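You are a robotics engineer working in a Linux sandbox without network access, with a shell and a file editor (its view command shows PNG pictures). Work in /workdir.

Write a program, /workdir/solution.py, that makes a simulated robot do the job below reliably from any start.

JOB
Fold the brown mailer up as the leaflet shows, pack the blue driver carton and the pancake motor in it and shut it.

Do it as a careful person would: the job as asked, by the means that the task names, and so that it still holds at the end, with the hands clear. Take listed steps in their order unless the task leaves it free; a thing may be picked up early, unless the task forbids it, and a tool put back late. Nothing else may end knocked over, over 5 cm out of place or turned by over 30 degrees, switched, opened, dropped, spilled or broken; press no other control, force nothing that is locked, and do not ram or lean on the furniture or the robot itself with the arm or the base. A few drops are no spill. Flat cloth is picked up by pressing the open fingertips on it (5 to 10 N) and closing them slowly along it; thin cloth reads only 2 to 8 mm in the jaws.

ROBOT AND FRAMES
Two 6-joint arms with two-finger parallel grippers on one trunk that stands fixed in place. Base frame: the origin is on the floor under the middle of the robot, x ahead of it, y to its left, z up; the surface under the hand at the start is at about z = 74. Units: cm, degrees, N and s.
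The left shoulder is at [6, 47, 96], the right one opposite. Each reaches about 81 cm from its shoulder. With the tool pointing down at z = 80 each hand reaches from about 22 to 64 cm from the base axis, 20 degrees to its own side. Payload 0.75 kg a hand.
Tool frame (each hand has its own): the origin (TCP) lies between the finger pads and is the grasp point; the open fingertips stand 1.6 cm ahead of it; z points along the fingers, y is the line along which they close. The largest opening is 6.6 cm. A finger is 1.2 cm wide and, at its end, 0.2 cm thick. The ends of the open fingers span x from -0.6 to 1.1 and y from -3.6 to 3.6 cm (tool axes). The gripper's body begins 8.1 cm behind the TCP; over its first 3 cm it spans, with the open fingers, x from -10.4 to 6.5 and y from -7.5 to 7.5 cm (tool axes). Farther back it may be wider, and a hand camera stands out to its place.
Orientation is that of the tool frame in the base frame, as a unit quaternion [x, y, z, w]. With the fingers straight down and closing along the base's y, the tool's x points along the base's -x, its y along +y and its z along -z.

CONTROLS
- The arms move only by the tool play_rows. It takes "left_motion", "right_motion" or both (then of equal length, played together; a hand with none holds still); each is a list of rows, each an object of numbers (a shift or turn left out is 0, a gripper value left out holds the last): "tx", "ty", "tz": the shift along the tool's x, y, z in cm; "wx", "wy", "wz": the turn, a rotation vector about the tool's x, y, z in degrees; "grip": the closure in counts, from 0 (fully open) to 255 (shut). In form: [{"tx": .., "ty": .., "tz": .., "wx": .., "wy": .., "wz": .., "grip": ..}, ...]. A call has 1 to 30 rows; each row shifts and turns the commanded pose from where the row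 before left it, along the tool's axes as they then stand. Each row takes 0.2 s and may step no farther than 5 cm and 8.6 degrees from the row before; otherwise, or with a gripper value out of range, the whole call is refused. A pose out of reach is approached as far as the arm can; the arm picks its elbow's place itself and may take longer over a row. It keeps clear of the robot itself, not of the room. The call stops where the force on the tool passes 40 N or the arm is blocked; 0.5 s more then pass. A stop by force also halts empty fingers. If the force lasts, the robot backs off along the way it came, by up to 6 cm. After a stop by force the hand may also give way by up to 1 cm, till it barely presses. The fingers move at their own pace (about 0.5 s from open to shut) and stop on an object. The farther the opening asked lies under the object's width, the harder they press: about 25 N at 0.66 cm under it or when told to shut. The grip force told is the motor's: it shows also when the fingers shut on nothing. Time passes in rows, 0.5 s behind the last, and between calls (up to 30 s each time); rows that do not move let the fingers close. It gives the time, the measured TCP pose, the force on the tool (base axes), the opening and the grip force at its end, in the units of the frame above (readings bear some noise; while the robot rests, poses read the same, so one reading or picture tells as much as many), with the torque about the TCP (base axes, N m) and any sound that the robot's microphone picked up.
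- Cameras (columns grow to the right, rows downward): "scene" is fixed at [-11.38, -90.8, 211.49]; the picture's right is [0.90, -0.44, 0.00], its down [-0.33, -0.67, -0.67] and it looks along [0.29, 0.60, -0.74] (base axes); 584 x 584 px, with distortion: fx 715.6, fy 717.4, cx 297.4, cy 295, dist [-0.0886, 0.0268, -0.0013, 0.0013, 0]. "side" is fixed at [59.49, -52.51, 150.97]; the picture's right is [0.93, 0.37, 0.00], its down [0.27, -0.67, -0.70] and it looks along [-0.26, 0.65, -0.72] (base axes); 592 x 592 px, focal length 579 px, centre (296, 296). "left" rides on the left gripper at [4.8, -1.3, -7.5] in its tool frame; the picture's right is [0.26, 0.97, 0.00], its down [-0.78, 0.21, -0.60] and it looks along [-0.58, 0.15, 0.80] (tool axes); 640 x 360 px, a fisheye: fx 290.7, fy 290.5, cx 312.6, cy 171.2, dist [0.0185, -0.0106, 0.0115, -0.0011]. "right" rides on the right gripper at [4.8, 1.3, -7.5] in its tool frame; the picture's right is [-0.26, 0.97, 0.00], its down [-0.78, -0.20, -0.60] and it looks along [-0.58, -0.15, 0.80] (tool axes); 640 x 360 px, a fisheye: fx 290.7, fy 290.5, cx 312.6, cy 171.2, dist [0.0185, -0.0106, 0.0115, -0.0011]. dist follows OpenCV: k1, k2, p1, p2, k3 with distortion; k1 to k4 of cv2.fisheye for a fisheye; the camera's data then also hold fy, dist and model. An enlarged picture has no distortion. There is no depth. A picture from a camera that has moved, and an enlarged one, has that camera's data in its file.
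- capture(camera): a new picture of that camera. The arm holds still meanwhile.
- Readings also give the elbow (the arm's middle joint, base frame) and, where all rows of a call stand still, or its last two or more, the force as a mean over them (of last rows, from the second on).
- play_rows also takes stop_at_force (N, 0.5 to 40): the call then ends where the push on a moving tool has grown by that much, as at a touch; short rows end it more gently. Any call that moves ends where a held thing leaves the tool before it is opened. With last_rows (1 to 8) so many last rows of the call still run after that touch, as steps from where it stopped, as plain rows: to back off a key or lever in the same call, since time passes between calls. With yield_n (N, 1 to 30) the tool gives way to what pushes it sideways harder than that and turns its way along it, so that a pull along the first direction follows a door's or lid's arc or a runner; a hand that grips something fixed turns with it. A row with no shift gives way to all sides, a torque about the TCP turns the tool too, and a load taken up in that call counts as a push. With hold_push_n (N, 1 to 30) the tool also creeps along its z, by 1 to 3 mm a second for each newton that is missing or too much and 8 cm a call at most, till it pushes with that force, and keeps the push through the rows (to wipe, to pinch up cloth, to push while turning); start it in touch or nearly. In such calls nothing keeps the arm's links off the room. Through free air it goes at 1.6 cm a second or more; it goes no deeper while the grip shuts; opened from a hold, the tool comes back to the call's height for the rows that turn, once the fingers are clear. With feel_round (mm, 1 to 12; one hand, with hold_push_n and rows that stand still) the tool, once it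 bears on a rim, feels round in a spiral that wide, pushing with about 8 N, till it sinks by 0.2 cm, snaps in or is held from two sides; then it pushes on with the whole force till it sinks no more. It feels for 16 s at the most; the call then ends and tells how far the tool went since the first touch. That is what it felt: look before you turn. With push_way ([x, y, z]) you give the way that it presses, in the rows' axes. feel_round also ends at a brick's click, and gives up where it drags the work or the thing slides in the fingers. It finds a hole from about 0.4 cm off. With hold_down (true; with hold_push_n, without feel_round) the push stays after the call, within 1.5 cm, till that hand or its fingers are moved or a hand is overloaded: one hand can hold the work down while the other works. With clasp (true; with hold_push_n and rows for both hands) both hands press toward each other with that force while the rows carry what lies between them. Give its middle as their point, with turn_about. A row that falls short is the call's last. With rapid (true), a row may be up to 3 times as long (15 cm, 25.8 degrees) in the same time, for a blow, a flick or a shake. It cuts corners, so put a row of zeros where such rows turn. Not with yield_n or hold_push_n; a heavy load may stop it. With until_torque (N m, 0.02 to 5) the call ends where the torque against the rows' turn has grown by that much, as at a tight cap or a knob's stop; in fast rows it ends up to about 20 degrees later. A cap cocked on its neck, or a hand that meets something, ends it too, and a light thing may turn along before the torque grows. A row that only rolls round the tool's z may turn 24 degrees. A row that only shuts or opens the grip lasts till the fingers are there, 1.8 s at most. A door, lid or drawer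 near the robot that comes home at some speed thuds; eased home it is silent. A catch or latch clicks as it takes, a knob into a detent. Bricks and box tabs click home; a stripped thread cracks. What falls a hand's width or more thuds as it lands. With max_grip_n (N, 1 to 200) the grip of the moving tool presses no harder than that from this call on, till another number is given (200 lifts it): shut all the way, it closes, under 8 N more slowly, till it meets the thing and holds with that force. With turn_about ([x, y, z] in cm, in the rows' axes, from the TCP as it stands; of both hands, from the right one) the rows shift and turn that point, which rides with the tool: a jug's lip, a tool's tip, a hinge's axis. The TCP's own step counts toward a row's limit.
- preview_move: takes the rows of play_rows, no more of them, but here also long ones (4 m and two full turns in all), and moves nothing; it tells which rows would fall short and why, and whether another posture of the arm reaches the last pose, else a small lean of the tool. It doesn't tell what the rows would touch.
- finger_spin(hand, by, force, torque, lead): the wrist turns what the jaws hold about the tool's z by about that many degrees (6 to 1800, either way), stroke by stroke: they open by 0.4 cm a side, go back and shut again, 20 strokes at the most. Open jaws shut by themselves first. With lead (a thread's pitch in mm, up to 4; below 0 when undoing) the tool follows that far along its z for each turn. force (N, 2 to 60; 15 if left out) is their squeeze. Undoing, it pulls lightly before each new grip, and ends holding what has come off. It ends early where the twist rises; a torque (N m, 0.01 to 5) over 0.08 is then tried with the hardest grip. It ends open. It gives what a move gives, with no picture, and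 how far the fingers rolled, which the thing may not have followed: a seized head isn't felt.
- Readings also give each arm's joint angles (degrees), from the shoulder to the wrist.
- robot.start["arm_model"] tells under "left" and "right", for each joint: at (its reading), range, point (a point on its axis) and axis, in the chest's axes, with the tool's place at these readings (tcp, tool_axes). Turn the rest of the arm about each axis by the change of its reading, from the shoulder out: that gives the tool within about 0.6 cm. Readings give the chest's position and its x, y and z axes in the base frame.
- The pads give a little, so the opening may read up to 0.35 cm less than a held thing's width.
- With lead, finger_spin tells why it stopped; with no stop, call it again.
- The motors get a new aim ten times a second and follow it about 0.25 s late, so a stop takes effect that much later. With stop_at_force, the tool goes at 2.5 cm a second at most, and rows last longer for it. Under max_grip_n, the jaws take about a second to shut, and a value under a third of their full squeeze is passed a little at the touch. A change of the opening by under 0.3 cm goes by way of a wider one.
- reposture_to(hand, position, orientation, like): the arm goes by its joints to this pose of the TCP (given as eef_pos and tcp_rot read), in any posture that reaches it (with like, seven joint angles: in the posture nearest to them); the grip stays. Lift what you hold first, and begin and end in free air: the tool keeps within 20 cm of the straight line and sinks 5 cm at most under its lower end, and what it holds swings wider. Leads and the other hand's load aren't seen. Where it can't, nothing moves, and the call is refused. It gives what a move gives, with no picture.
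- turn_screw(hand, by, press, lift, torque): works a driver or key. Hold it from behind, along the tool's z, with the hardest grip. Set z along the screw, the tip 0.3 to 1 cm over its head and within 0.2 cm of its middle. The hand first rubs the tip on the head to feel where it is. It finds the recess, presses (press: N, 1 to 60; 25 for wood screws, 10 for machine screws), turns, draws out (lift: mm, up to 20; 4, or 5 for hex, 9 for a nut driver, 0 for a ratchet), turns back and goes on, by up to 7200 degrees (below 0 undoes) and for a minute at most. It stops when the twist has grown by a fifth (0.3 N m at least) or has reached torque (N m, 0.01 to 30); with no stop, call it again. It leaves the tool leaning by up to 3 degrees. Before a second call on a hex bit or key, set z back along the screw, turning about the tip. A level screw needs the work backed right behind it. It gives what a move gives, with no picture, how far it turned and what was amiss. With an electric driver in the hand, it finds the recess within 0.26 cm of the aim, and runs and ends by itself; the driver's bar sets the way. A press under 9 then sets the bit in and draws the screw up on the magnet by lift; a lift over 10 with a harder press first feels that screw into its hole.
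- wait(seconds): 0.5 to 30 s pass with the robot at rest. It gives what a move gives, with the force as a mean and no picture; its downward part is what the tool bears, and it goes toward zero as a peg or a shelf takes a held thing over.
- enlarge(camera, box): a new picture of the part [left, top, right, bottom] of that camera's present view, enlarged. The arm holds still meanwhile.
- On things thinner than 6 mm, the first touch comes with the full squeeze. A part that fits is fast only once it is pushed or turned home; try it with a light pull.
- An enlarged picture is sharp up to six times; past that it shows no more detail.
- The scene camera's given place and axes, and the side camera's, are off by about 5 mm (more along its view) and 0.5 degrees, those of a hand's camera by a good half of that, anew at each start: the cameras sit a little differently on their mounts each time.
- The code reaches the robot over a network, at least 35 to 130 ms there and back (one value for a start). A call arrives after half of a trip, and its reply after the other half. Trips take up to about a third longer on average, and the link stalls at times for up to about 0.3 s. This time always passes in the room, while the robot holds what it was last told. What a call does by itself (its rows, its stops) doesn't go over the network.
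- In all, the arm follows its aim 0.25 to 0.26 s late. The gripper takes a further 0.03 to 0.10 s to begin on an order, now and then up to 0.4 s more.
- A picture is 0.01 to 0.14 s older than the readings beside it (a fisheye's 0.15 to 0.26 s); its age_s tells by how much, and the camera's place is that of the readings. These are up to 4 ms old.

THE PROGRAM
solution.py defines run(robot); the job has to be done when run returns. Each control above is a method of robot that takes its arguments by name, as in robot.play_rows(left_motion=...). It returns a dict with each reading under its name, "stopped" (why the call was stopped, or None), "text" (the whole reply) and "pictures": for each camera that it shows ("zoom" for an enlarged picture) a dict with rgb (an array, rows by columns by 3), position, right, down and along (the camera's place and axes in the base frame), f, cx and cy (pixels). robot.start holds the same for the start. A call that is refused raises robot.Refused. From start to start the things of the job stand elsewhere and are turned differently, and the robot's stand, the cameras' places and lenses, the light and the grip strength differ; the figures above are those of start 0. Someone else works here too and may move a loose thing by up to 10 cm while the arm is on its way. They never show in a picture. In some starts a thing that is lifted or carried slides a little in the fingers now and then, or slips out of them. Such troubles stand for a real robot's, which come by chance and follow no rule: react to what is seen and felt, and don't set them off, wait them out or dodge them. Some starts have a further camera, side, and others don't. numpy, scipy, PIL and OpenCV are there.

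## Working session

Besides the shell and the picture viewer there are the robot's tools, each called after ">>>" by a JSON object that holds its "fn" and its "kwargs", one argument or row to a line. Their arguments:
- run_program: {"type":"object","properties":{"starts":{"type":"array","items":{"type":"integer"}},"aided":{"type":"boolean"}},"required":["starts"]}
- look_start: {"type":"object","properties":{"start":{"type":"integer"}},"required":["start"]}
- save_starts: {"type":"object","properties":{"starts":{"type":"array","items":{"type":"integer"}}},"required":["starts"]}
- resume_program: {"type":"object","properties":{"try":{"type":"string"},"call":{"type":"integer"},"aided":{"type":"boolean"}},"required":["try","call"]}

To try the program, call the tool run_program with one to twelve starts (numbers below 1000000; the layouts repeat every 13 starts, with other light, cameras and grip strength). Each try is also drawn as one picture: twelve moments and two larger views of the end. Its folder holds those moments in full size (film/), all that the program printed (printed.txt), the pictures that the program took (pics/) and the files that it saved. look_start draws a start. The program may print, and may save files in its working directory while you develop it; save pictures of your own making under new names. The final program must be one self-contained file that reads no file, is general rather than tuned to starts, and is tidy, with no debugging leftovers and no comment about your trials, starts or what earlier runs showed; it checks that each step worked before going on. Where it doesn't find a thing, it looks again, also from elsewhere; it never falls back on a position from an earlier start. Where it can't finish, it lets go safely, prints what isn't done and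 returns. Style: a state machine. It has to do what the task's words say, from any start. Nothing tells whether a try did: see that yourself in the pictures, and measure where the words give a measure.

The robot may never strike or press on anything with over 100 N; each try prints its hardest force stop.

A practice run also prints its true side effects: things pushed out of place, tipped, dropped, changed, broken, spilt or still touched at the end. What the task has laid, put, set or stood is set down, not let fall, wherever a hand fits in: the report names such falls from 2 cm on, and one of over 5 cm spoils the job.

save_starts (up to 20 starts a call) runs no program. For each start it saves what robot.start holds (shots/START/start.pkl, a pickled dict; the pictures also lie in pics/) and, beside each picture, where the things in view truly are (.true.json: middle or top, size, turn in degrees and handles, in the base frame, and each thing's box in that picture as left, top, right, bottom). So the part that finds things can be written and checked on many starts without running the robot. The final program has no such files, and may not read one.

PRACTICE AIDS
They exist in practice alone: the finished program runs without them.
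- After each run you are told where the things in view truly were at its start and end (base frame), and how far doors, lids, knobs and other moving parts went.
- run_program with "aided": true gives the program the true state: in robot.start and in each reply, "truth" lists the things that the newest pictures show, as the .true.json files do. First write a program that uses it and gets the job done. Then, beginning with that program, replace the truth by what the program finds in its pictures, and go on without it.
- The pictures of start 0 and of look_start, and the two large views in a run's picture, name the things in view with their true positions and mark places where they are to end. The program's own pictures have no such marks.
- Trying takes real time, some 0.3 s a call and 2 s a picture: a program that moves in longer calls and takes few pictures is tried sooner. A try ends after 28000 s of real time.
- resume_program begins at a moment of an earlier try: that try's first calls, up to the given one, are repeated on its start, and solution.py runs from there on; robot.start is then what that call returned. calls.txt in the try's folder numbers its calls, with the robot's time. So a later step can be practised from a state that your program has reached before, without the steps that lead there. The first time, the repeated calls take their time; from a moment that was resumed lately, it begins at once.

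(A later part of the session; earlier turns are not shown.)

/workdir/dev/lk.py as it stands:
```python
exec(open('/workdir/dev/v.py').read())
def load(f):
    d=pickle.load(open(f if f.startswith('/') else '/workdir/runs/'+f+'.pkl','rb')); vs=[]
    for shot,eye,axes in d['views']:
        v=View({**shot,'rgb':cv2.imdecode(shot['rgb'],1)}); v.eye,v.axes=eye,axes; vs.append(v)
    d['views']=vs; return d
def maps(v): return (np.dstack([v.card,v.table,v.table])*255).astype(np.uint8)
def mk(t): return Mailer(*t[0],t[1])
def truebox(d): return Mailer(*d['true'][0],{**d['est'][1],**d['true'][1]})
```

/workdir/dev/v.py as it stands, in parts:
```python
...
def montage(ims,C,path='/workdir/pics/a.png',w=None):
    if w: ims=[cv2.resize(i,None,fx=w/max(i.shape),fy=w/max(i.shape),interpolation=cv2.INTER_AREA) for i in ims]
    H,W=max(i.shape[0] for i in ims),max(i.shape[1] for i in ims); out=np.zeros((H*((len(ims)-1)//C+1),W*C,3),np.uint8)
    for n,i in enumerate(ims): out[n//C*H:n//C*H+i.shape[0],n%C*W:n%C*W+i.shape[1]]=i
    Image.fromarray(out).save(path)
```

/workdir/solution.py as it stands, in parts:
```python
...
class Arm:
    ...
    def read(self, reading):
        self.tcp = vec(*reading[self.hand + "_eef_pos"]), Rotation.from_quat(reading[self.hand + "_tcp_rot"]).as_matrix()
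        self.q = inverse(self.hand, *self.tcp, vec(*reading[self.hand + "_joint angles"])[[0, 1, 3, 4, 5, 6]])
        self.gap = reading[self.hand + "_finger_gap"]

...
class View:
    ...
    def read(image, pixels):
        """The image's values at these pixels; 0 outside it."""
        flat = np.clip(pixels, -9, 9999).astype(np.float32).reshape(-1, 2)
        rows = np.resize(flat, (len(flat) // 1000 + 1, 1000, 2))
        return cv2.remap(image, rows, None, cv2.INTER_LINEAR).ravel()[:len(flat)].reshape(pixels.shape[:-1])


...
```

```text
truly, at the end (base frame, cm): brown mailer middle [32.5, 2.5, 74.1], turned -93.0 degrees; blue driver carton middle [32.1, 5.8, 75.2], turned 178.0 degrees; brown mailer inside top [32.9, 2.5, 74.3], turned -93.0 degrees; pancake motor middle [31.4, -0.7, 75.2], turned 81.0 degrees; brown mailer left wall top middle [33.0, 12.0, 80.4], turned to 92.9 degrees (shut 90.0, open 0.0); brown mailer right wall top middle [32.1, -7.0, 80.4], turned to 91.9 degrees (shut 90.0, open 0.0); brown mailer left front ear middle [29.6, 12.2, 77.3], turned to 89.5 degrees (shut 90.0, open 0.0); brown mailer right front ear middle [28.6, -6.8, 77.3], turned to 89.5 degrees (shut 90.0, open 0.0); brown mailer left lid wing middle [33.0, 11.0, 77.9], turned to 93.6 degrees (shut 90.0, open 0.0); brown mailer right lid wing middle [32.2, -6.0, 77.9], turned to 93.8 degrees (shut 90.0, open 0.0); brown mailer left outer wall middle [33.0, 12.3, 77.3], turned to 89.6 degrees (shut 90.0, open 0.0); brown mailer right outer wall middle [32.1, -7.3, 77.3], turned to 89.6 degrees (shut 90.0, open 0.0); brown mailer left inner wall middle [33.0, 11.6, 77.3], turned to 86.5 degrees (shut 90.0, open 0.0); brown mailer right inner wall middle [32.1, -6.6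, 77.3], turned to 87.4 degrees (shut 90.0, open 0.0); brown mailer lid middle [32.6, 2.5, 80.2], turned to 91.1 degrees (shut 90.0, open 0.0); brown mailer left back ear middle [36.2, 11.8, 77.1], turned to 89.5 degrees (shut 90.0, open 0.0)
truly, parts that move: brown mailer right wall top turns from 90 (shut) to 0 (open) degrees: 0 at the start, -0.2 to 94.1 on the way, 91.9 at the end; brown mailer right inner wall turns from 90 (shut) to 0 (open) degrees: 0 at the start, 0 to 125 on the way, 87.4 at the end; brown mailer right outer wall turns from 90 (shut) to 0 (open) degrees: -0 at the start, -0.1 to 90.7 on the way, 89.6 at the end; brown mailer right front ear turns from 90 (shut) to 0 (open) degrees: -0 at the start, -35.6 to 152.9 on the way, 89.5 at the end; brown mailer left back ear turns from 90 (shut) to 0 (open) degrees: 0 at the start, -22.5 to 152.1 on the way, 89.5 at the end; brown mailer left lid wing turns from 90 (shut) to 0 (open) degrees: 0 at the start, 0 to 162.4 on the way, 93.6 at the end; brown mailer right back ear turns from 90 (shut) to 0 (open) degrees: 0 at the start, -22.5 to 153.2 on the way, 89.5 at the end; brown mailer left outer wall turns from 90 (shut) to 0 (open) degrees: -0 at the start, -0.1 to 90.7 on the way, 89.6 at the end
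clear_table: the pancake motor isn't held well
The mailer is folded, packed and shut.

start 54: the program ran to its end; ended at 962 s after 398 calls; force stops 0; side effects: none; picture: runs/104_start54/film.png
truly, at the start (base frame, cm): brown mailer middle [33.1, 12.7, 74.1], turned -79.0 degrees; blue driver carton middle [41.2, 46.3, 74.9], turned -14.0 degrees; brown mailer inside top [33.5, 12.8, 74.3], turned -79.0 degrees; pancake motor middle [32.3, -24.1, 74.9], turned -79.0 degrees; brown mailer right wall top middle [36.1, -3.5, 74.1], turned to 0.0 degrees (shut 90.0, open 0.0); brown mailer right inner wall middle [36.8, -6.9, 74.1], turned to 0.0 degrees (shut 90.0, open 0.0); brown mailer right outer wall middle [35.5, -0.1, 74.1], turned to -0.0 degrees (shut 90.0, open 0.0); brown mailer right front ear middle [26.6, -0.9, 74.1], turned to -0.0 degrees (shut 90.0, open 0.0); brown mailer left inner wall middle [29.3, 32.3, 74.1], turned to 0.0 degrees (shut 90.0, open 0.0); brown mailer right back ear middle [44.1, 2.5, 74.1], turned to 0.0 degrees (shut 90.0, open 0.0); brown mailer left wall top middle [30.0, 28.9, 74.1], turned to 0.0 degrees (shut 90.0, open 0.0); brown mailer left back ear middle [39.6, 26.3, 74.1], turned to 0.0 degrees (shut 90.0, open 0.0); brown mailer left outer wall middle [30.6, 25.5, 74.1], turned to -0.0 degrees (shut 90.0, open 0.0); brown mailer left lid wing middle [48.7, 26.9, 74.1], turned to 0.0 degrees (shut 90.0, open 0.0); brown mailer front wall middle [24.2, 11.0, 74.1], turned to 0.0 degrees (shut 90.0, open 0.0); brown mailer back wall middle [42.0, 14.4, 74.1], turned to -0.0 degrees (shut 90.0, open 0.0)
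truly, at the end (base frame, cm): brown mailer middle [32.7, 2.5, 74.1], turned -90.0 degrees; blue driver carton middle [32.0, 5.6, 75.2], turned -178.0 degrees; brown mailer inside top [33.1, 2.5, 74.3], turned -90.0 degrees; pancake motor middle [32.4, -0.9, 75.2], turned 101.0 degrees; brown mailer left wall top middle [32.7, 12.0, 80.4], turned to 92.6 degrees (shut 90.0, open 0.0); brown mailer right wall top middle [32.7, -7.1, 80.4], turned to 92.9 degrees (shut 90.0, open 0.0); brown mailer left front ear middle [29.1, 12.0, 77.4], turned to 89.5 degrees (shut 90.0, open 0.0); brown mailer right front ear middle [29.1, -7.0, 77.4], turned to 89.5 degrees (shut 90.0, open 0.0); brown mailer left lid wing middle [32.7, 11.0, 77.9], turned to 94.4 degrees (shut 90.0, open 0.0); brown mailer right lid wing middle [32.7, -6.1, 77.9], turned to 93.4 degrees (shut 90.0, open 0.0); brown mailer left outer wall middle [32.7, 12.3, 77.3], turned to 89.6 degrees (shut 90.0, open 0.0); brown mailer left inner wall middle [32.7, 11.6, 77.3], turned to 86.7 degrees (shut 90.0, open 0.0); brown mailer right outer wall middle [32.7, -7.4, 77.3], turned to 89.6 degrees (shut 90.0, open 0.0); brown mailer right inner wall middle [32.7, -6.7, 77.3], turned to 86.5 degrees (shut 90.0, open 0.0); brown mailer lid middle [32.7, 2.5, 80.2], turned to 91.2 degrees (shut 90.0, open 0.0); brown mailer left back ear middle [35.9, 12.0, 77.1], turned to 89.5 degrees (shut 90.0, open 0.0)
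truly, parts that move: brown mailer right wall top turns from 90 (shut) to 0 (open) degrees: 0 at the start, -0.3 to 95 on the way, 92.9 at the end; brown mailer right inner wall turns from 90 (shut) to 0 (open) degrees: 0 at the start, 0 to 124.5 on the way, 86.5 at the end; brown mailer right outer wall turns from 90 (shut) to 0 (open) degrees: -0 at the start, -0.1 to 91.1 on the way, 89.6 at the end; brown mailer right front ear turns from 90 (shut) to 0 (open) degrees: -0 at the start, -30 to 155 on the way, 89.5 at the end; brown mailer left inner wall turns from 90 (shut) to 0 (open) degrees: 0 at the start, 0 to 124.6 on the way, 86.7 at the end; brown mailer right back ear turns from 90 (shut) to 0 (open) degrees: 0 at the start, -21.4 to 153.5 on the way, 89.5 at the end; brown mailer left wall top turns from 90 (shut) to 0 (open) degrees: 0 at the start, -0.4 to 94 on the way, 92.6 at the end; brown mailer left back ear turns from 90 (shut) to 0 (open) degrees: 0 at the start, -21.4 to 152.5 on the way, 89.5 at the end
The mailer is folded, packed and shut.

start 55: the program ran to its end; ended at 974 s after 407 calls; force stops 0; side effects: none; picture: runs/104_start55/film.png
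truly, at the start (base frame, cm): brown mailer middle [34.7, 8.8, 74.1], turned -60.0 degrees; blue driver carton middle [31.9, 43.7, 74.9], turned -14.0 degrees; brown mailer inside top [35.0, 9.0, 74.3], turned -60.0 degrees; pancake motor middle [43.7, -16.2, 74.9], turned -113.0 degrees; brown mailer right front ear middle [32.9, -6.2, 74.1], turned to -0.0 degrees (shut 90.0, open 0.0); brown mailer right outer wall middle [41.1, -2.5, 74.1], turned to -0.0 degrees (shut 90.0, open 0.0); brown mailer right wall top middle [42.8, -5.6, 74.1], turned to 0.0 degrees (shut 90.0, open 0.0); brown mailer right inner wall middle [44.5, -8.5, 74.1], turned to 0.0 degrees (shut 90.0, open 0.0); brown mailer front wall middle [26.8, 4.3, 74.1], turned to 0.0 degrees (shut 90.0, open 0.0); brown mailer right back ear middle [48.4, 2.6, 74.1], turned to 0.0 degrees (shut 90.0, open 0.0); brown mailer back wall middle [42.6, 13.2, 74.1], turned to -0.0 degrees (shut 90.0, open 0.0); brown mailer left lid wing middle [44.9, 27.3, 74.1], turned to 0.0 degrees (shut 90.0, open 0.0); brown mailer right lid wing middle [55.8, 8.1, 74.1], turned to 0.0 degrees (shut 90.0, open 0.0); brown mailer left front ear middle [20.9, 14.9, 74.1], turned to -0.0 degrees (shut 90.0, open 0.0); brown mailer left outer wall middle [28.2, 20.1, 74.1], turned to -0.0 degrees (shut 90.0, open 0.0); brown mailer left back ear middle [36.4, 23.7, 74.1], turned to 0.0 degrees (shut 90.0, open 0.0)
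truly, at the end (base frame, cm): brown mailer middle [33.8, 2.7, 74.1], turned -91.0 degrees; blue driver carton middle [33.7, 6.0, 75.2], turned 179.0 degrees; brown mailer inside top [34.2, 2.7, 74.3], turned -91.0 degrees; pancake motor middle [33.5, -0.6, 75.2], turned 66.0 degrees; brown mailer left wall top middle [33.9, 12.2, 80.4], turned to 93.0 degrees (shut 90.0, open 0.0); brown mailer right wall top middle [33.6, -6.8, 80.4], turned to 92.7 degrees (shut 90.0, open 0.0); brown mailer left front ear middle [30.4, 12.2, 77.4], turned to 89.5 degrees (shut 90.0, open 0.0); brown mailer left lid wing middle [34.0, 11.2, 77.9], turned to 93.1 degrees (shut 90.0, open 0.0); brown mailer right front ear middle [30.1, -6.8, 77.4], turned to 89.5 degrees (shut 90.0, open 0.0); brown mailer left outer wall middle [33.9, 12.5, 77.3], turned to 89.6 degrees (shut 90.0, open 0.0); brown mailer right lid wing middle [33.7, -5.9, 77.9], turned to 93.6 degrees (shut 90.0, open 0.0); brown mailer left inner wall middle [33.9, 11.8, 77.3], turned to 86.3 degrees (shut 90.0, open 0.0); brown mailer right outer wall middle [33.6, -7.2, 77.3], turned to 89.6 degrees (shut 90.0, open 0.0); brown mailer right inner wall middle [33.6, -6.5, 77.3], turned to 86.6 degrees (shut 90.0, open 0.0); brown mailer lid middle [33.8, 2.7, 80.2], turned to 91.1 degrees (shut 90.0, open 0.0); brown mailer left back ear middle [37.1, 12.1, 77.1], turned to 89.5 degrees (shut 90.0, open 0.0)
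truly, parts that move: brown mailer right front ear turns from 90 (shut) to 0 (open) degrees: -0 at the start, -27.3 to 154.7 on the way, 89.5 at the end; brown mailer right outer wall turns from 90 (shut) to 0 (open) degrees: -0 at the start, -0.1 to 90.6 on the way, 89.6 at the end; brown mailer right wall top turns from 90 (shut) to 0 (open) degrees: 0 at the start, -0.3 to 94.6 on the way, 92.7 at the end; brown mailer right inner wall turns from 90 (shut) to 0 (open) degrees: 0 at the start, 0 to 125.6 on the way, 86.6 at the end; brown mailer front wall turns from 90 (shut) to 0 (open) degrees: 0 at the start, 0 to 146.3 on the way, 85.4 at the end; brown mailer right back ear turns from 90 (shut) to 0 (open) degrees: 0 at the start, -34.7 to 153.8 on the way, 89.5 at the end; brown mailer back wall turns from 90 (shut) to 0 (open) degrees: -0 at the start, -0 to 150.2 on the way, 91.2 at the end; brown mailer left lid wing turns from 90 (shut) to 0 (open) degrees: 0 at the start, 0 to 165 on the way, 93.1 at the end
The mailer is folded, packed and shut.

start 56: the program ran to its end; ended at 958 s after 395 calls; force stops 0; side effects: none; picture: runs/104_start56/film.png
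truly, at the start (base frame, cm): brown mailer middle [34.3, 14.2, 74.1], turned -115.0 degrees; blue driver carton middle [27.7, 45.6, 74.9], turned 10.0 degrees; brown mailer inside top [34.7, 14.0, 74.3], turned -115.0 degrees; pancake motor middle [36.5, -21.3, 74.9], turned -85.0 degrees; brown mailer right outer wall middle [28.8, 2.4, 74.1], turned to -0.0 degrees (shut 90.0, open 0.0); brown mailer right wall top middle [27.3, -0.8, 74.1], turned to 0.0 degrees (shut 90.0, open 0.0); brown mailer right inner wall middle [25.9, -3.9, 74.1], turned to 0.0 degrees (shut 90.0, open 0.0); brown mailer right back ear middle [37.3, -0.6, 74.1], turned to 0.0 degrees (shut 90.0, open 0.0); brown mailer right front ear middle [21.1, 6.9, 74.1], turned to -0.0 degrees (shut 90.0, open 0.0); brown mailer back wall middle [42.5, 10.3, 74.1], turned to -0.0 degrees (shut 90.0, open 0.0); brown mailer front wall middle [26.1, 18.0, 74.1], turned to 0.0 degrees (shut 90.0, open 0.0); brown mailer right lid wing middle [46.0, -3.5, 74.1], turned to 0.0 degrees (shut 90.0, open 0.0); brown mailer lid middle [50.6, 6.6, 74.1], turned to -0.0 degrees (shut 90.0, open 0.0); brown mailer left outer wall middle [39.8, 25.9, 74.1], turned to -0.0 degrees (shut 90.0, open 0.0); brown mailer left back ear middle [47.5, 21.4, 74.1], turned to 0.0 degrees (shut 90.0, open 0.0); brown mailer left front ear middle [31.3, 28.9, 74.1], turned to -0.0 degrees (shut 90.0, open 0.0)
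truly, at the end (base frame, cm): brown mailer middle [32.5, 3.2, 74.1], turned -91.0 degrees; blue driver carton middle [31.8, 6.7, 75.2], turned 179.0 degrees; brown mailer inside top [32.9, 3.2, 74.3], turned -91.0 degrees; pancake motor middle [31.6, -0.1, 75.2], turned 95.0 degrees; brown mailer right wall top middle [32.3, -6.3, 80.5], turned to 89.2 degrees (shut 90.0, open 0.0); brown mailer left wall top middle [32.7, 12.7, 80.5], turned to 90.2 degrees (shut 90.0, open 0.0); brown mailer right front ear middle [28.7, -6.2, 77.4], turned to 89.5 degrees (shut 90.0, open 0.0); brown mailer left front ear middle [29.1, 12.8, 77.4], turned to 89.5 degrees (shut 90.0, open 0.0); brown mailer right lid wing middle [32.4, -5.4, 77.9], turned to 93.0 degrees (shut 90.0, open 0.0); brown mailer left lid wing middle [32.7, 11.8, 77.9], turned to 93.3 degrees (shut 90.0, open 0.0); brown mailer right outer wall middle [32.3, -6.6, 77.3], turned to 89.6 degrees (shut 90.0, open 0.0); brown mailer left outer wall middle [32.7, 13.1, 77.3], turned to 89.6 degrees (shut 90.0, open 0.0); brown mailer right inner wall middle [32.3, -5.9, 77.4], turned to 90.2 degrees (shut 90.0, open 0.0); brown mailer left inner wall middle [32.7, 12.4, 77.3], turned to 89.2 degrees (shut 90.0, open 0.0); brown mailer left back ear middle [35.9, 12.7, 77.1], turned to 89.5 degrees (shut 90.0, open 0.0); brown mailer right back ear middle [35.5, -6.4, 77.1], turned to 89.5 degrees (shut 90.0, open 0.0)
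truly, parts that move: brown mailer right outer wall turns from 90 (shut) to 0 (open) degrees: -0 at the start, -0.1 to 91.6 on the way, 89.6 at the end; brown mailer right wall top turns from 90 (shut) to 0 (open) degrees: 0 at the start, -0.2 to 91.8 on the way, 89.2 at the end; brown mailer right inner wall turns from 90 (shut) to 0 (open) degrees: 0 at the start, 0 to 124.3 on the way, 90.2 at the end; brown mailer right back ear turns from 90 (shut) to 0 (open) degrees: 0 at the start, -18.8 to 153.9 on the way, 89.5 at the end; brown mailer right front ear turns from 90 (shut) to 0 (open) degrees: -0 at the start, -27.9 to 156.2 on the way, 89.5 at the end; brown mailer back wall turns from 90 (shut) to 0 (open) degrees: -0 at the start, -0 to 144.6 on the way, 91.2 at the end; brown mailer front wall turns from 90 (shut) to 0 (open) degrees: 0 at the start, 0 to 147 on the way, 84.8 at the end; brown mailer right lid wing turns from 90 (shut) to 0 (open) degrees: 0 at the start, 0 to 159.4 on the way, 93 at the end
The mailer is folded, packed and shut.

start 57: the program ran to its end; ended at 1073 s after 437 calls; force stops 0; side effects: none; picture: runs/104_start57/film.png
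truly, at the start (base frame, cm): brown mailer middle [35.7, 7.8, 74.1], turned -67.0 degrees; blue driver carton middle [40.0, 30.7, 74.9], turned 13.0 degrees; brown mailer inside top [36.1, 8.0, 74.3], turned -67.0 degrees; pancake motor middle [46.7, -20.7, 74.9], turned -82.0 degrees; brown mailer right front ear middle [32.1, -6.8, 74.1], turned to -0.0 degrees (shut 90.0, open 0.0); brown mailer front wall middle [27.4, 4.4, 74.1], turned to 0.0 degrees (shut 90.0, open 0.0); brown mailer right outer wall middle [40.7, -4.2, 74.1], turned to -0.0 degrees (shut 90.0, open 0.0); brown mailer right wall top middle [42.0, -7.4, 74.1], turned to 0.0 degrees (shut 90.0, open 0.0); brown mailer right inner wall middle [43.3, -10.6, 74.1], turned to 0.0 degrees (shut 90.0, open 0.0); brown mailer left back ear middle [39.3, 22.5, 74.1], turned to 0.0 degrees (shut 90.0, open 0.0); brown mailer left inner wall middle [28.1, 26.2, 74.1], turned to 0.0 degrees (shut 90.0, open 0.0); brown mailer left wall top middle [29.4, 23.1, 74.1], turned to 0.0 degrees (shut 90.0, open 0.0); brown mailer left outer wall middle [30.7, 19.9, 74.1], turned to -0.0 degrees (shut 90.0, open 0.0); brown mailer left lid wing middle [48.1, 24.9, 74.1], turned to 0.0 degrees (shut 90.0, open 0.0); brown mailer right back ear middle [48.6, 0.1, 74.1], turned to 0.0 degrees (shut 90.0, open 0.0); brown mailer left front ear middle [22.8, 15.6, 74.1], turned to -0.0 degrees (shut 90.0, open 0.0)
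truly, at the end (base frame, cm): brown mailer middle [32.8, 3.0, 74.1], turned -90.0 degrees; blue driver carton middle [32.6, 6.5, 75.2], turned 180.0 degrees; brown mailer inside top [33.2, 3.0, 74.3], turned -90.0 degrees; pancake motor middle [32.6, -0.2, 75.2], turned 95.0 degrees; brown mailer right wall top middle [32.8, -6.5, 80.4], turned to 92.5 degrees (shut 90.0, open 0.0); brown mailer left wall top middle [32.8, 12.5, 80.4], turned to 92.0 degrees (shut 90.0, open 0.0); brown mailer right front ear middle [29.3, -6.5, 77.3], turned to 89.5 degrees (shut 90.0, open 0.0); brown mailer left front ear middle [29.3, 12.5, 77.3], turned to 89.5 degrees (shut 90.0, open 0.0); brown mailer right lid wing middle [32.9, -5.6, 77.9], turned to 92.9 degrees (shut 90.0, open 0.0); brown mailer left lid wing middle [32.9, 11.5, 77.9], turned to 93.4 degrees (shut 90.0, open 0.0); brown mailer right outer wall middle [32.8, -6.9, 77.3], turned to 89.6 degrees (shut 90.0, open 0.0); brown mailer left outer wall middle [32.8, 12.8, 77.3], turned to 89.6 degrees (shut 90.0, open 0.0); brown mailer right inner wall middle [32.8, -6.2, 77.3], turned to 86.9 degrees (shut 90.0, open 0.0); brown mailer left inner wall middle [32.8, 12.1, 77.3], turned to 87.4 degrees (shut 90.0, open 0.0); brown mailer lid middle [32.8, 3.0, 80.2], turned to 91.1 degrees (shut 90.0, open 0.0); brown mailer right back ear middle [36.0, -6.5, 77.1], turned to 89.5 degrees (shut 90.0, open 0.0)
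truly, parts that move: brown mailer right front ear turns from 90 (shut) to 0 (open) degrees: -0 at the start, -32.8 to 156 on the way, 89.5 at the end; brown mailer front wall turns from 90 (shut) to 0 (open) degrees: 0 at the start, 0 to 148.2 on the way, 86.3 at the end; brown mailer right outer wall turns from 90 (shut) to 0 (open) degrees: -0 at the start, -0.1 to 90.6 on the way, 89.6 at the end; brown mailer right wall top turns from 90 (shut) to 0 (open) degrees: 0 at the start, -0.2 to 94.8 on the way, 92.5 at the end; brown mailer right inner wall turns from 90 (shut) to 0 (open) degrees: 0 at the start, 0 to 124.9 on the way, 86.9 at the end; brown mailer left back ear turns from 90 (shut) to 0 (open) degrees: 0 at the start, -27.5 to 151.9 on the way, 89.5 at the end; brown mailer left inner wall turns from 90 (shut) to 0 (open) degrees: 0 at the start, 0 to 126.4 on the way, 87.4 at the end; brown mailer left wall top turns from 90 (shut) to 0 (open) degrees: 0 at the start, -0.3 to 94.1 on the way, 92 at the end
ears: the mailer isn't seen clearly
ears: the mailer isn't seen clearly
ears: the mailer isn't seen clearly
The mailer is folded, packed and shut.

start 58: the program ran to its end; ended at 980 s after 411 calls; force stops 0; side effects: none; picture: runs/104_start58/film.png
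truly, at the start (base frame, cm): brown mailer middle [31.0, 6.8, 74.1], turned -86.0 degrees; blue driver carton middle [45.3, 41.7, 74.9], turned -26.0 degrees; brown mailer inside top [31.4, 6.8, 74.3], turned -86.0 degrees; pancake motor middle [29.5, -22.6, 74.9], turned -91.0 degrees; brown mailer right outer wall middle [32.0, -6.2, 74.1], turned to -0.0 degrees (shut 90.0, open 0.0); brown mailer right back ear middle [40.8, -4.6, 74.1], turned to 0.0 degrees (shut 90.0, open 0.0); brown mailer right wall top middle [32.3, -9.7, 74.1], turned to 0.0 degrees (shut 90.0, open 0.0); brown mailer right inner wall middle [32.5, -13.1, 74.1], turned to 0.0 degrees (shut 90.0, open 0.0); brown mailer back wall middle [40.0, 7.5, 74.1], turned to -0.0 degrees (shut 90.0, open 0.0); brown mailer right front ear middle [23.0, -6.0, 74.1], turned to -0.0 degrees (shut 90.0, open 0.0); brown mailer left inner wall middle [29.5, 26.6, 74.1], turned to 0.0 degrees (shut 90.0, open 0.0); brown mailer left back ear middle [39.0, 19.5, 74.1], turned to 0.0 degrees (shut 90.0, open 0.0); brown mailer left lid wing middle [48.1, 19.1, 74.1], turned to 0.0 degrees (shut 90.0, open 0.0); brown mailer left wall top middle [29.8, 23.2, 74.1], turned to 0.0 degrees (shut 90.0, open 0.0); brown mailer front wall middle [22.0, 6.1, 74.1], turned to 0.0 degrees (shut 90.0, open 0.0); brown mailer right lid wing middle [49.8, -2.9, 74.1], turned to 0.0 degrees (shut 90.0, open 0.0)
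truly, at the end (base frame, cm): brown mailer middle [32.1, 2.4, 74.1], turned -92.0 degrees; blue driver carton middle [31.9, 5.7, 75.2], turned 179.0 degrees; brown mailer inside top [32.5, 2.4, 74.3], turned -92.0 degrees; pancake motor middle [31.2, -0.9, 75.2], turned 90.0 degrees; brown mailer left wall top middle [32.3, 11.9, 80.4], turned to 92.3 degrees (shut 90.0, open 0.0); brown mailer right wall top middle [31.8, -7.1, 80.4], turned to 92.0 degrees (shut 90.0, open 0.0); brown mailer left front ear middle [28.8, 12.0, 77.4], turned to 89.5 degrees (shut 90.0, open 0.0); brown mailer left lid wing middle [32.4, 11.0, 77.9], turned to 93.8 degrees (shut 90.0, open 0.0); brown mailer right front ear middle [28.2, -7.0, 77.4], turned to 89.5 degrees (shut 90.0, open 0.0); brown mailer left outer wall middle [32.3, 12.3, 77.3], turned to 89.6 degrees (shut 90.0, open 0.0); brown mailer right lid wing middle [31.8, -6.2, 77.9], turned to 93.1 degrees (shut 90.0, open 0.0); brown mailer left inner wall middle [32.3, 11.6, 77.3], turned to 87.0 degrees (shut 90.0, open 0.0); brown mailer right outer wall middle [31.8, -7.4, 77.3], turned to 89.6 degrees (shut 90.0, open 0.0); brown mailer right inner wall middle [31.8, -6.7, 77.3], turned to 87.4 degrees (shut 90.0, open 0.0); brown mailer left back ear middle [35.5, 11.8, 77.1], turned to 89.5 degrees (shut 90.0, open 0.0); brown mailer lid middle [32.1, 2.4, 80.2], turned to 91.1 degrees (shut 90.0, open 0.0)
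truly, parts that move: brown mailer right outer wall turns from 90 (shut) to 0 (open) degrees: -0 at the start, -0.1 to 90.7 on the way, 89.6 at the end; brown mailer right back ear turns from 90 (shut) to 0 (open) degrees: 0 at the start, -25.3 to 153.8 on the way, 89.5 at the end; brown mailer right wall top turns from 90 (shut) to 0 (open) degrees: 0 at the start, -0.3 to 94.1 on the way, 92 at the end; brown mailer right inner wall turns from 90 (shut) to 0 (open) degrees: 0 at the start, 0 to 125.7 on the way, 87.4 at the end; brown mailer back wall turns from 90 (shut) to 0 (open) degrees: -0 at the start, -0 to 147.1 on the way, 91.2 at the end; brown mailer right front ear turns from 90 (shut) to 0 (open) degrees: -0 at the start, -28 to 155.9 on the way, 89.5 at the end; brown mailer left inner wall turns from 90 (shut) to 0 (open) degrees: 0 at the start, 0 to 124.1 on the way, 87 at the end; brown mailer left back ear turns from 90 (shut) to 0 (open) degrees: 0 at the start, -25.3 to 153.7 on the way, 89.5 at the end
clear_table: the pancake motor has slipped out
The mailer is folded, packed and shut.

start 59: the program ran to its end; ended at 966 s after 398 calls; force stops 0; side effects: none; picture: runs/104_start59/film.png
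truly, at the start (base frame, cm): brown mailer middle [30.1, 9.2, 74.1], turned -80.0 degrees; blue driver carton middle [46.9, 43.0, 74.9], turned -20.0 degrees; brown mailer inside top [30.5, 9.3, 74.3], turned -80.0 degrees; pancake motor middle [35.3, -25.2, 74.9], turned -84.0 degrees; brown mailer right wall top middle [33.0, -7.0, 74.1], turned to 0.0 degrees (shut 90.0, open 0.0); brown mailer right outer wall middle [32.4, -3.6, 74.1], turned to -0.0 degrees (shut 90.0, open 0.0); brown mailer right inner wall middle [33.7, -10.4, 74.1], turned to 0.0 degrees (shut 90.0, open 0.0); brown mailer right back ear middle [41.0, -1.1, 74.1], turned to 0.0 degrees (shut 90.0, open 0.0); brown mailer right front ear middle [23.5, -4.3, 74.1], turned to -0.0 degrees (shut 90.0, open 0.0); brown mailer left lid wing middle [45.8, 23.3, 74.1], turned to 0.0 degrees (shut 90.0, open 0.0); brown mailer left back ear middle [36.7, 22.7, 74.1], turned to 0.0 degrees (shut 90.0, open 0.0); brown mailer right lid wing middle [49.8, 1.6, 74.1], turned to 0.0 degrees (shut 90.0, open 0.0); brown mailer back wall middle [39.0, 10.8, 74.1], turned to -0.0 degrees (shut 90.0, open 0.0); brown mailer left inner wall middle [26.5, 28.8, 74.1], turned to 0.0 degrees (shut 90.0, open 0.0); brown mailer left wall top middle [27.2, 25.4, 74.1], turned to 0.0 degrees (shut 90.0, open 0.0); brown mailer front wall middle [21.2, 7.6, 74.1], turned to 0.0 degrees (shut 90.0, open 0.0)
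truly, at the end (base frame, cm): brown mailer middle [32.5, 2.5, 74.1], turned -92.0 degrees; blue driver carton middle [31.8, 5.8, 75.2], turned 178.0 degrees; pancake motor middle [33.5, -0.9, 75.2], turned 87.0 degrees; brown mailer left wall top middle [32.8, 12.0, 80.4], turned to 91.8 degrees (shut 90.0, open 0.0); brown mailer right wall top middle [32.2, -7.1, 80.4], turned to 91.9 degrees (shut 90.0, open 0.0); brown mailer left front ear middle [29.3, 12.1, 77.4], turned to 89.5 degrees (shut 90.0, open 0.0); brown mailer right front ear middle [28.6, -6.9, 77.4], turned to 89.6 degrees (shut 90.0, open 0.0); brown mailer left lid wing middle [32.8, 11.1, 77.9], turned to 91.7 degrees (shut 90.0, open 0.0); brown mailer right lid wing middle [32.2, -6.1, 77.9], turned to 92.5 degrees (shut 90.0, open 0.0); brown mailer left outer wall middle [32.8, 12.3, 77.3], turned to 89.6 degrees (shut 90.0, open 0.0); brown mailer left inner wall middle [32.8, 11.6, 77.3], turned to 87.5 degrees (shut 90.0, open 0.0); brown mailer right outer wall middle [32.1, -7.4, 77.3], turned to 89.6 degrees (shut 90.0, open 0.0); brown mailer right inner wall middle [32.2, -6.7, 77.3], turned to 87.4 degrees (shut 90.0, open 0.0); brown mailer left back ear middle [36.0, 11.9, 77.1], turned to 89.5 degrees (shut 90.0, open 0.0); brown mailer lid middle [32.5, 2.5, 80.2], turned to 91.1 degrees (shut 90.0, open 0.0); brown mailer right back ear middle [35.4, -7.2, 77.1], turned to 89.5 degrees (shut 90.0, open 0.0)
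truly, parts that move: brown mailer right wall top turns from 90 (shut) to 0 (open) degrees: 0 at the start, -0.3 to 94.4 on the way, 91.9 at the end; brown mailer right outer wall turns from 90 (shut) to 0 (open) degrees: -0 at the start, -0.1 to 91.3 on the way, 89.6 at the end; brown mailer right inner wall turns from 90 (shut) to 0 (open) degrees: 0 at the start, 0 to 126.4 on the way, 87.4 at the end; brown mailer right back ear turns from 90 (shut) to 0 (open) degrees: 0 at the start, -23.7 to 153.3 on the way, 89.5 at the end; brown mailer right front ear turns from 90 (shut) to 0 (open) degrees: -0 at the start, -24 to 155.2 on the way, 89.6 at the end; brown mailer left lid wing turns from 90 (shut) to 0 (open) degrees: 0 at the start, 0 to 161.9 on the way, 91.7 at the end; brown mailer left back ear turns from 90 (shut) to 0 (open) degrees: 0 at the start, -23.7 to 152.8 on the way, 89.5 at the end; brown mailer right lid wing turns from 90 (shut) to 0 (open) degrees: 0 at the start, 0 to 160.3 on the way, 92.5 at the end
The mailer is folded, packed and shut.
```

```bash
cd /workdir && cp solution.py dev/final_104.py; grep -E "capture|enlarge" runs/104_start57/calls.txt | awk '$1>130 && $1<270 {printf "%s:%s:%s ", $1, $2, substr($4,1,1)}'; echo; ls runs/104_start57/pics | grep png | tr '\n' ' ' | sed 's/.png//g' | cut -c1-1500; echo; python3 - <<'E'
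exec(open('/workdir/dev/lk.py').read())
rd=lambda f:np.array(Image.open(f).convert('RGB'))
z=sorted(glob.glob('runs/104_start48/pics/*_left.png')); r=sorted(glob.glob('runs/104_start56/pics/*.png'))
ims=[rd(z[-4]),rd(z[-3]),rd(z[-1]),cv2.resize(rd(r[-3]),(640,640))[140:500],rd(r[-2]),rd(r[-1])]
montage(ims,3,w=520)
E
```

```text
141:294.3:e 142:294.5:c 143:294.6:c 153:326.5:e 154:326.7:c 155:326.8:c 161:341.6:e 162:341.8:c 169:365.0:e 170:365.1:c 177:388.3:e 178:388.5:c 185:412.3:e 186:412.5:c 193:436.0:e 194:436.1:c 196:441.3:e 197:441.4:c 200:455.8:e 201:455.9:c 202:456.0:c 208:472.8:e 209:472.9:c 211:476.7:e 212:476.9:c 215:491.1:e 216:491.2:c 217:491.3:c 223:507.4:e 224:507.5:c 226:511.6:e 227:511.7:c 230:526.1:e 231:526.2:c 232:526.4:c 238:542.5:e 239:542.6:c 241:547.0:e 242:547.1:c 249:569.4:e 250:569.5:c 259:597.5:c 261:602.3:e 262:602.4:c 
000_left 000_right 000_scene 000_side 001_scene 003_left 004_right 007_left 008_right 010_left 011_right 014_left 015_right 017_left 018_right 021_left 022_right 024_left 025_right 028_left 029_right 030_zoom 031_zoom 034_right 044_zoom 045_zoom 047_left 057_zoom 060_left 062_zoom 063_left 065_right 077_zoom 078_left 079_right 098_zoom 099_left 100_right 114_zoom 115_left 116_right 136_zoom 137_left 138_right 159_zoom 160_left 173_zoom 174_left 175_right 186_zoom 187_left 188_right 195_zoom 196_left 204_zoom 205_left 213_zoom 214_left 222_zoom 223_right 231_zoom 232_right 234_zoom 235_right 239_zoom 240_left 241_right 248_zoom 249_right 251_zoom 252_right 255_zoom 256_left 257_right 264_zoom 265_right 267_zoom 268_right 271_zoom 272_left 274_right 280_zoom 281_right 283_zoom 284_right 292_zoom 293_right 303_right 305_zoom 306_right 319_zoom 320_right 339_zoom 340_left 341_right 347_zoom 348_left 358_left 360_zoom 361_left 379_zoom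 380_left 381_right 383_left 396_left 399_right 412_right 415_zoom 416_left 417_right 423_zoom 424_left 425_right 433_zoom 434_left 435_right 445_zoom 446_left 447_right 453_zoom 454_left 455_right 467_zoom 468_left 469_right 481_zoom 482_left 483_right 490_zoom 491_left 492_right 
```

View /workdir/pics/a.png

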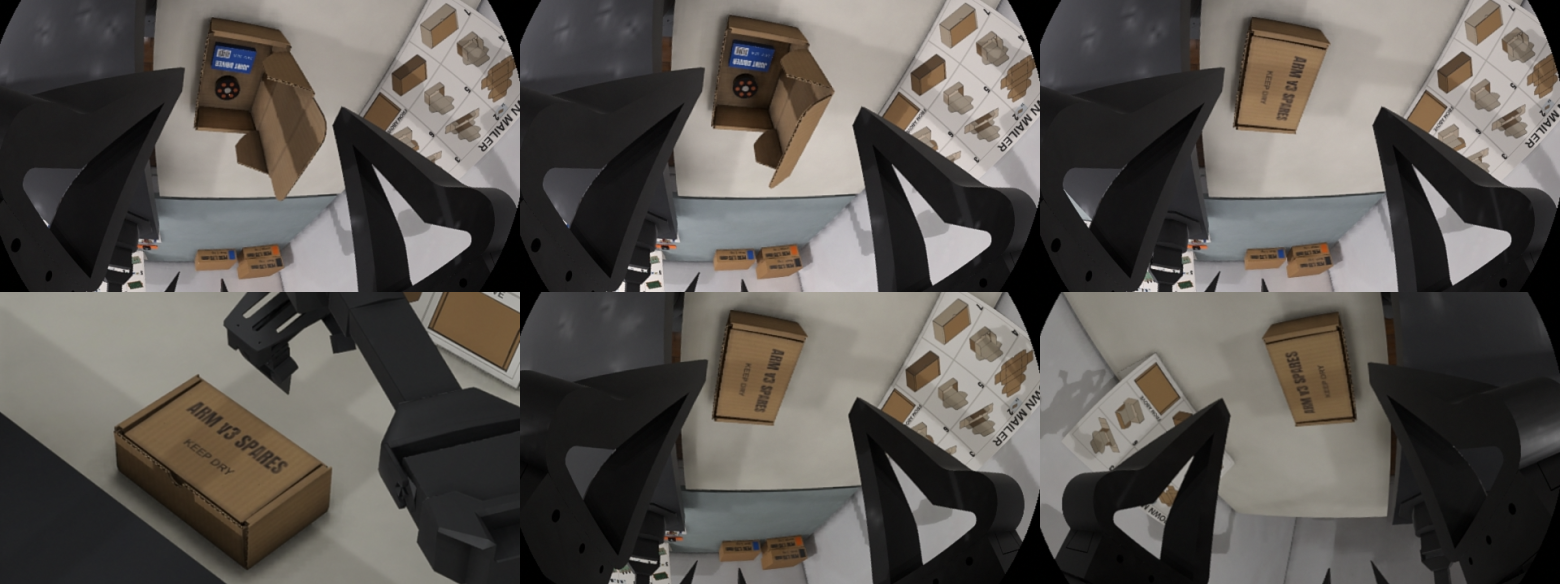

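```bash
cd /workdir && cmp solution.py dev/final_104.py && echo same && wc -l solution.py && cat src/35_eyes.py && cat runs/104_start57/printed.txt
```

```text
same
1761 solution.py


# ---------------------------------------------------------------- hands and eyes
# Poses are written for the left hand in the mailer's axes and mirrored for the right one.

WIDE = 6.6
TIP = vec(0.4, 0, FINGER_END)
EYE, SIGHT = vec(4.8, -1.3, -7.5), unit((-0.36, 0.09, 0.93))
MIDDLE = vec(34, 6, 0)  # of the part of the table that both hands reach
WORK_PLACE = vec(35.4, 8, 24)  # x, y and turn to which the mailer is brought for raising its walls,
SQUARE_PLACE = vec(36, 0, 0)  # for its ears, sides and wings,
LID_PLACE = vec(33.5, 2.5, 0)  # and for its lid
WALLS = ("front", "back")
SIDE = {"outer": (0, 100), "top": (0, 100), "inner": (0, 135)}


def tilt(out=0, back=0, spin=0):
    """Fingers down, the hand spun about them and then leaning to its own side and toward the robot."""
    return turn((-out, -back, 0)) @ rz(spin) @ DOWN


def pad(gap):
    """The end of one finger's pad; the sign of gap picks the finger."""
    return TIP + vec(0, gap / 2, 0)


def closure(gap):
    return 255 * (1 - gap / WIDE)


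def other(hand):
    return HANDS[hand == "left"]


Sighting = namedtuple("Sighting", "hand q mount view")


def camera_pose(sighting, cal):
    """Where a hand's camera really was."""
    p, R = true_pose(sighting.hand, sighting.q, cal)
    return p + R @ (sighting.mount[0] + cal[6:9]), R @ turn(cal[9:12]) @ sighting.mount[1]


def fit_arms(sightings, blank, cal):
    """Both arms' calibrations and the blank's place from pictures of the flat blank, and how far each picture disagrees."""
    doubt = np.r_[np.tile(np.repeat((3, 3, 0.3, 0.3, 0.1, 0.3, 0.4), 3), 2), 3, 3, 3]
    play = np.diag(np.repeat((0.025, 0.05), 3) ** 2)
    whiten = [np.linalg.cholesky(np.linalg.inv(2 * aim(s.view, blank) + play)).T for s in sightings]
    centre, x = blank.point(0, 0, 0), np.r_[cal["left"], cal["right"], 0, 0, 0]

    def miss(s, x):
        (eye, axes), Q = camera_pose(s, x[:21]), rz(x[23])
        return np.r_[eye - centre - vec(*x[21:23], 0) - Q @ (s.view.eye - centre), turn_of(axes @ (Q @ s.view.axes).T)]

    for softness in (60, 30, 15, 8, 5, 4):
        information, pull, misses = np.diag(doubt ** -2.0), -x / doubt ** 2, []
        for s, W in zip(sightings, whiten):
            own = np.r_[21 * HANDS.index(s.hand) + np.arange(21), 42:45]
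            now = W @ miss(s, x[own])
            slopes = np.array([W @ miss(s, x[own] + step) - now for step in 0.01 * np.eye(24)]).T / 0.01
            weight = 1 / (1 + now @ now / softness ** 2)
            information[np.ix_(own, own)] += weight * slopes.T @ slopes
            pull[own] -= weight * slopes.T @ now
            misses.append(np.linalg.norm(now))
        x = x + np.linalg.solve(information, pull)
    return dict(left=x[:21], right=x[21:42]), Mailer(*blank.place + x[42:]), np.array(misses)


class Eyes(Rig):
    """The robot with what it knows of the mailer."""

    def __init__(self, robot):
        super().__init__(robot)
        self.box = Mailer(*MIDDLE)
        self.scene = None
        self.scene_fix = np.zeros(3), np.eye(3)
        self.holder = None
        self.loose = {}

    def way(self, hand, point, attitude, tip=TIP, grip=None, push=(0, 0, 0), off=0):
        """The pose that puts the tool's point tip there, or off cm short of it."""
        M = np.diag([1, SIGN[hand], 1])
        R = self.box.axes @ M @ attitude @ M
        return Way(self.box.point(*M @ point) - R @ M @ tip - off * R[:, 2], R, grip, self.box.axes @ M @ push)

    def where(self, hand, tip=TIP):
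        """Where the tool's point tip is, in the terms of way."""
        M = np.diag([1, SIGN[hand], 1])
        p, R = self.arms[hand].pose
        return M @ self.box.axes.T @ (p + R @ M @ tip - self.box.point(0, 0, 0))

    def go(self, hand, path, speed=3.0, **options):
        self.move({hand: path}, speed, **options)

    def travel(self, paths, **options):
        """A long move through the air."""
        self.move(paths, 4, free=True, swing=True, **options)

    def sighting(self, hand):
        view, arm = View(self.call("capture", camera=hand)["pictures"][hand]), self.arms[hand]
        p, R = arm.tcp
        sighting = Sighting(hand, arm.q, (R.T @ (view.eye - p), R.T @ view.axes), view)
        view.eye, view.axes = camera_pose(sighting, arm.cal)
        return sighting

    def overview(self, centre, size):
        """The scene camera's enlarged picture of what lies within size of centre."""
        height, width = self.scene.rgb.shape[:2]
        half = min(size * self.scene.shot["f"] / np.linalg.norm(centre - self.scene.eye), width / 2 - 1, height / 2 - 1)
        x, y = np.clip(self.scene.project(centre), half, (width - 1 - half, height - 1 - half))
        part = [int(x - half), int(y - half), int(x + half), int(y + half)]
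        view = View(self.call("enlarge", camera="scene", box=part)["pictures"]["zoom"])
        view.eye, view.axes = view.eye + self.scene_fix[0], self.scene_fix[1] @ view.axes
        return view

    def facing(self, hand, target, distance, attitude):
        """The pose in which the hand's camera has the target in free view."""
        return self.way(hand, target, attitude, EYE + distance * SIGHT, OPEN)

    def learn_arms(self, aside):
        """Look round the table's middle, or aside of it, for the blank, and learn from it where the hands and the cameras really are."""
        self.box, self.scene = Mailer(*MIDDLE + (0, aside, 0)), View(self.call("capture", camera="scene")["pictures"]["scene"])
        sightings = []
        for u, v, distance, *lean in ((0, 2, 42, 10, 10, -90), (0, 11, 26, 56, -10, -75), (0, 15, 25, 52, 5, 0), (0, 19, 25, 22, 8, 85),
                                      (10, 14, 27, 10, 26, 20), (5, 13, 27, 25, -20, -30), (8, 9, 24, 25, 15, -60), (4, 4, 36, 10, 8, -90)):
            self.travel({hand: self.facing(hand, vec(u, v, 0), distance, tilt(*lean)) for hand in HANDS}, rest=1)
            sightings += [self.sighting(hand) for hand in HANDS]
        overview = self.overview(self.box.point(6, 2, 0), 36)
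        blank = locate([overview] + [s.view for s in sightings[:2] + sightings[-2:]], self.box, 18, 60)
        cal = {hand: arm.cal for hand, arm in self.arms.items()}
        for part in (sightings[:2] + sightings[-4:], sightings):
            cal, blank, misses = fit_arms(part, blank, cal)
            for s in sightings:
                s.view.eye, s.view.axes = camera_pose(s, cal[s.hand])
        print("cal", blank.place, misses, "\n", cal["left"], "\n", cal["right"])  #D
        if max(np.sum(misses[0::2] > 5), np.sum(misses[1::2] > 5)) > 2 or not self.fits([s.view for s in sightings[-2:]], blank):
            raise Trouble("the pictures of the blank don't agree")
        for hand, arm in self.arms.items():
            arm.cal = cal[hand]
        self.box = blank
        aim(overview, blank, np.repeat((0.6, 0.7), 3))
        self.scene_fix = overview.eye - overview.told[0], overview.axes @ overview.told[1].T

    @staticmethod
    def fits(views, box):
        borne_out, possible, astray = agreement(views, box)[1:].sum(0)
        return borne_out > max(40, 0.58 * possible) and astray < 0.06 * possible

    def lookout(self, hand, shift=0):
        target = vec(2, 4, 8) if self.box.angles["back"] > 50 else vec(5, 5, 0)
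        return self.facing(hand, target, 38 + shift / 3, tilt(8 + shift, 12 - shift, -90))

    def side_view(self, hand):
        """A picture of a side flap from beyond its end, in which its slope shows."""
        self.travel({hand: self.facing(hand, vec(0, 19, 1), 22, tilt(52, 5))}, rest=1)
        return self.sighting(hand).view

    def look(self, *taken):
        """Raise the free hands and see how the mailer stands now; self.loose names the creases that have been worked on."""
        free = [hand for hand in HANDS if hand != self.holder]
        for shift in (0, 14):
            self.travel({hand: self.lookout(hand, shift) for hand in free}, rest=1)
            views = [self.overview(self.box.point(4, 0, 6), 27 + shift), *(self.sighting(hand).view for hand in free), *taken]
            box = self.make_out(views)
            if self.fits(views, box):
                self.box, self.loose = box, {}
                return
        raise Trouble("the mailer isn't seen clearly")

    def make_out(self, views):
        """Track the mailer; if the pictures don't bear that out, search farther, and free the creases of the panels that are amiss."""
        box = track(views, self.box, self.loose)
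        if not self.fits(views, box):
            print("poor fit", agreement(views, box).sum(0))  #D
            box = likeliest(views, [box, track(views, locate(views, self.box, 12, 35), self.loose)], self.box)
        amiss = agreement(views, box) @ (-3, 1, 2) > 8
        amiss[0] = False
        more = {name: limits for name, limits in self.unlocked().items() if amiss[moved_by([name])].any() and name not in self.loose}
        if amiss.any(): print("amiss", [n for n, a in zip(HINGES, amiss) if a], list(more))  #D
        return likeliest(views, [box, track(views, box, {**more, **self.loose})], self.box) if more else box

    def unlocked(self):
        """The creases that can still move by themselves or by a knock, with their limits."""
        angles = self.box.angles
        loose = {"front": (0, 110), "back": (0, 110), "lid": (-10, 95), "tuck": (-20, 115)}
        if angles["back"] < 40:
            loose["floor"] = (0, 25)
        for side in HANDS:
            loose[side + " wing"] = (-20, 130)
            loose.update({f"{side} {name}": limits for name, limits in SIDE.items()})
            if angles[side + " outer"] > 80:
                loose.update(front=(70, 95), back=(70, 95))
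            else:
                loose.update({f"{side} {wall} ear": (-45, 135) for wall in WALLS})
        return loose

    def downward(self, hand, at, distance):
        """Look at a place on the table from above."""
        R, M = DOWN @ ry(6), np.diag([1, SIGN[hand], 1])
        self.travel({hand: Way(vec(*at[:2], TABLE + 1) - R @ M @ (EYE + distance * SIGHT), R, OPEN)}, rest=1)
        return self.sighting(hand).view

    def search(self, thing):
        """Look over the table till the thing is seen."""
        side = SIGN[thing.hand]
        place = find(self.overview(vec(38, 5 + 28 * side, TABLE), 32), thing)
        for at in ((38, 5 + 31 * side), (48, 5 + 36 * side), (32, 5 + 22 * side), (46, 5 + 10 * side), (32, 5 + 42 * side)):
            if place is None:
                place = find(self.downward(thing.hand, at, 44), thing)
        if place is None:
            place = find(self.overview(vec(38, 5, TABLE), 60), thing)
        if place is None:
            raise Trouble(f"the {thing.name} isn't to be seen")
        return place
ears: the mailer isn't seen clearly
ears: the mailer isn't seen clearly
ears: the mailer isn't seen clearly
The mailer is folded, packed and shut.
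```

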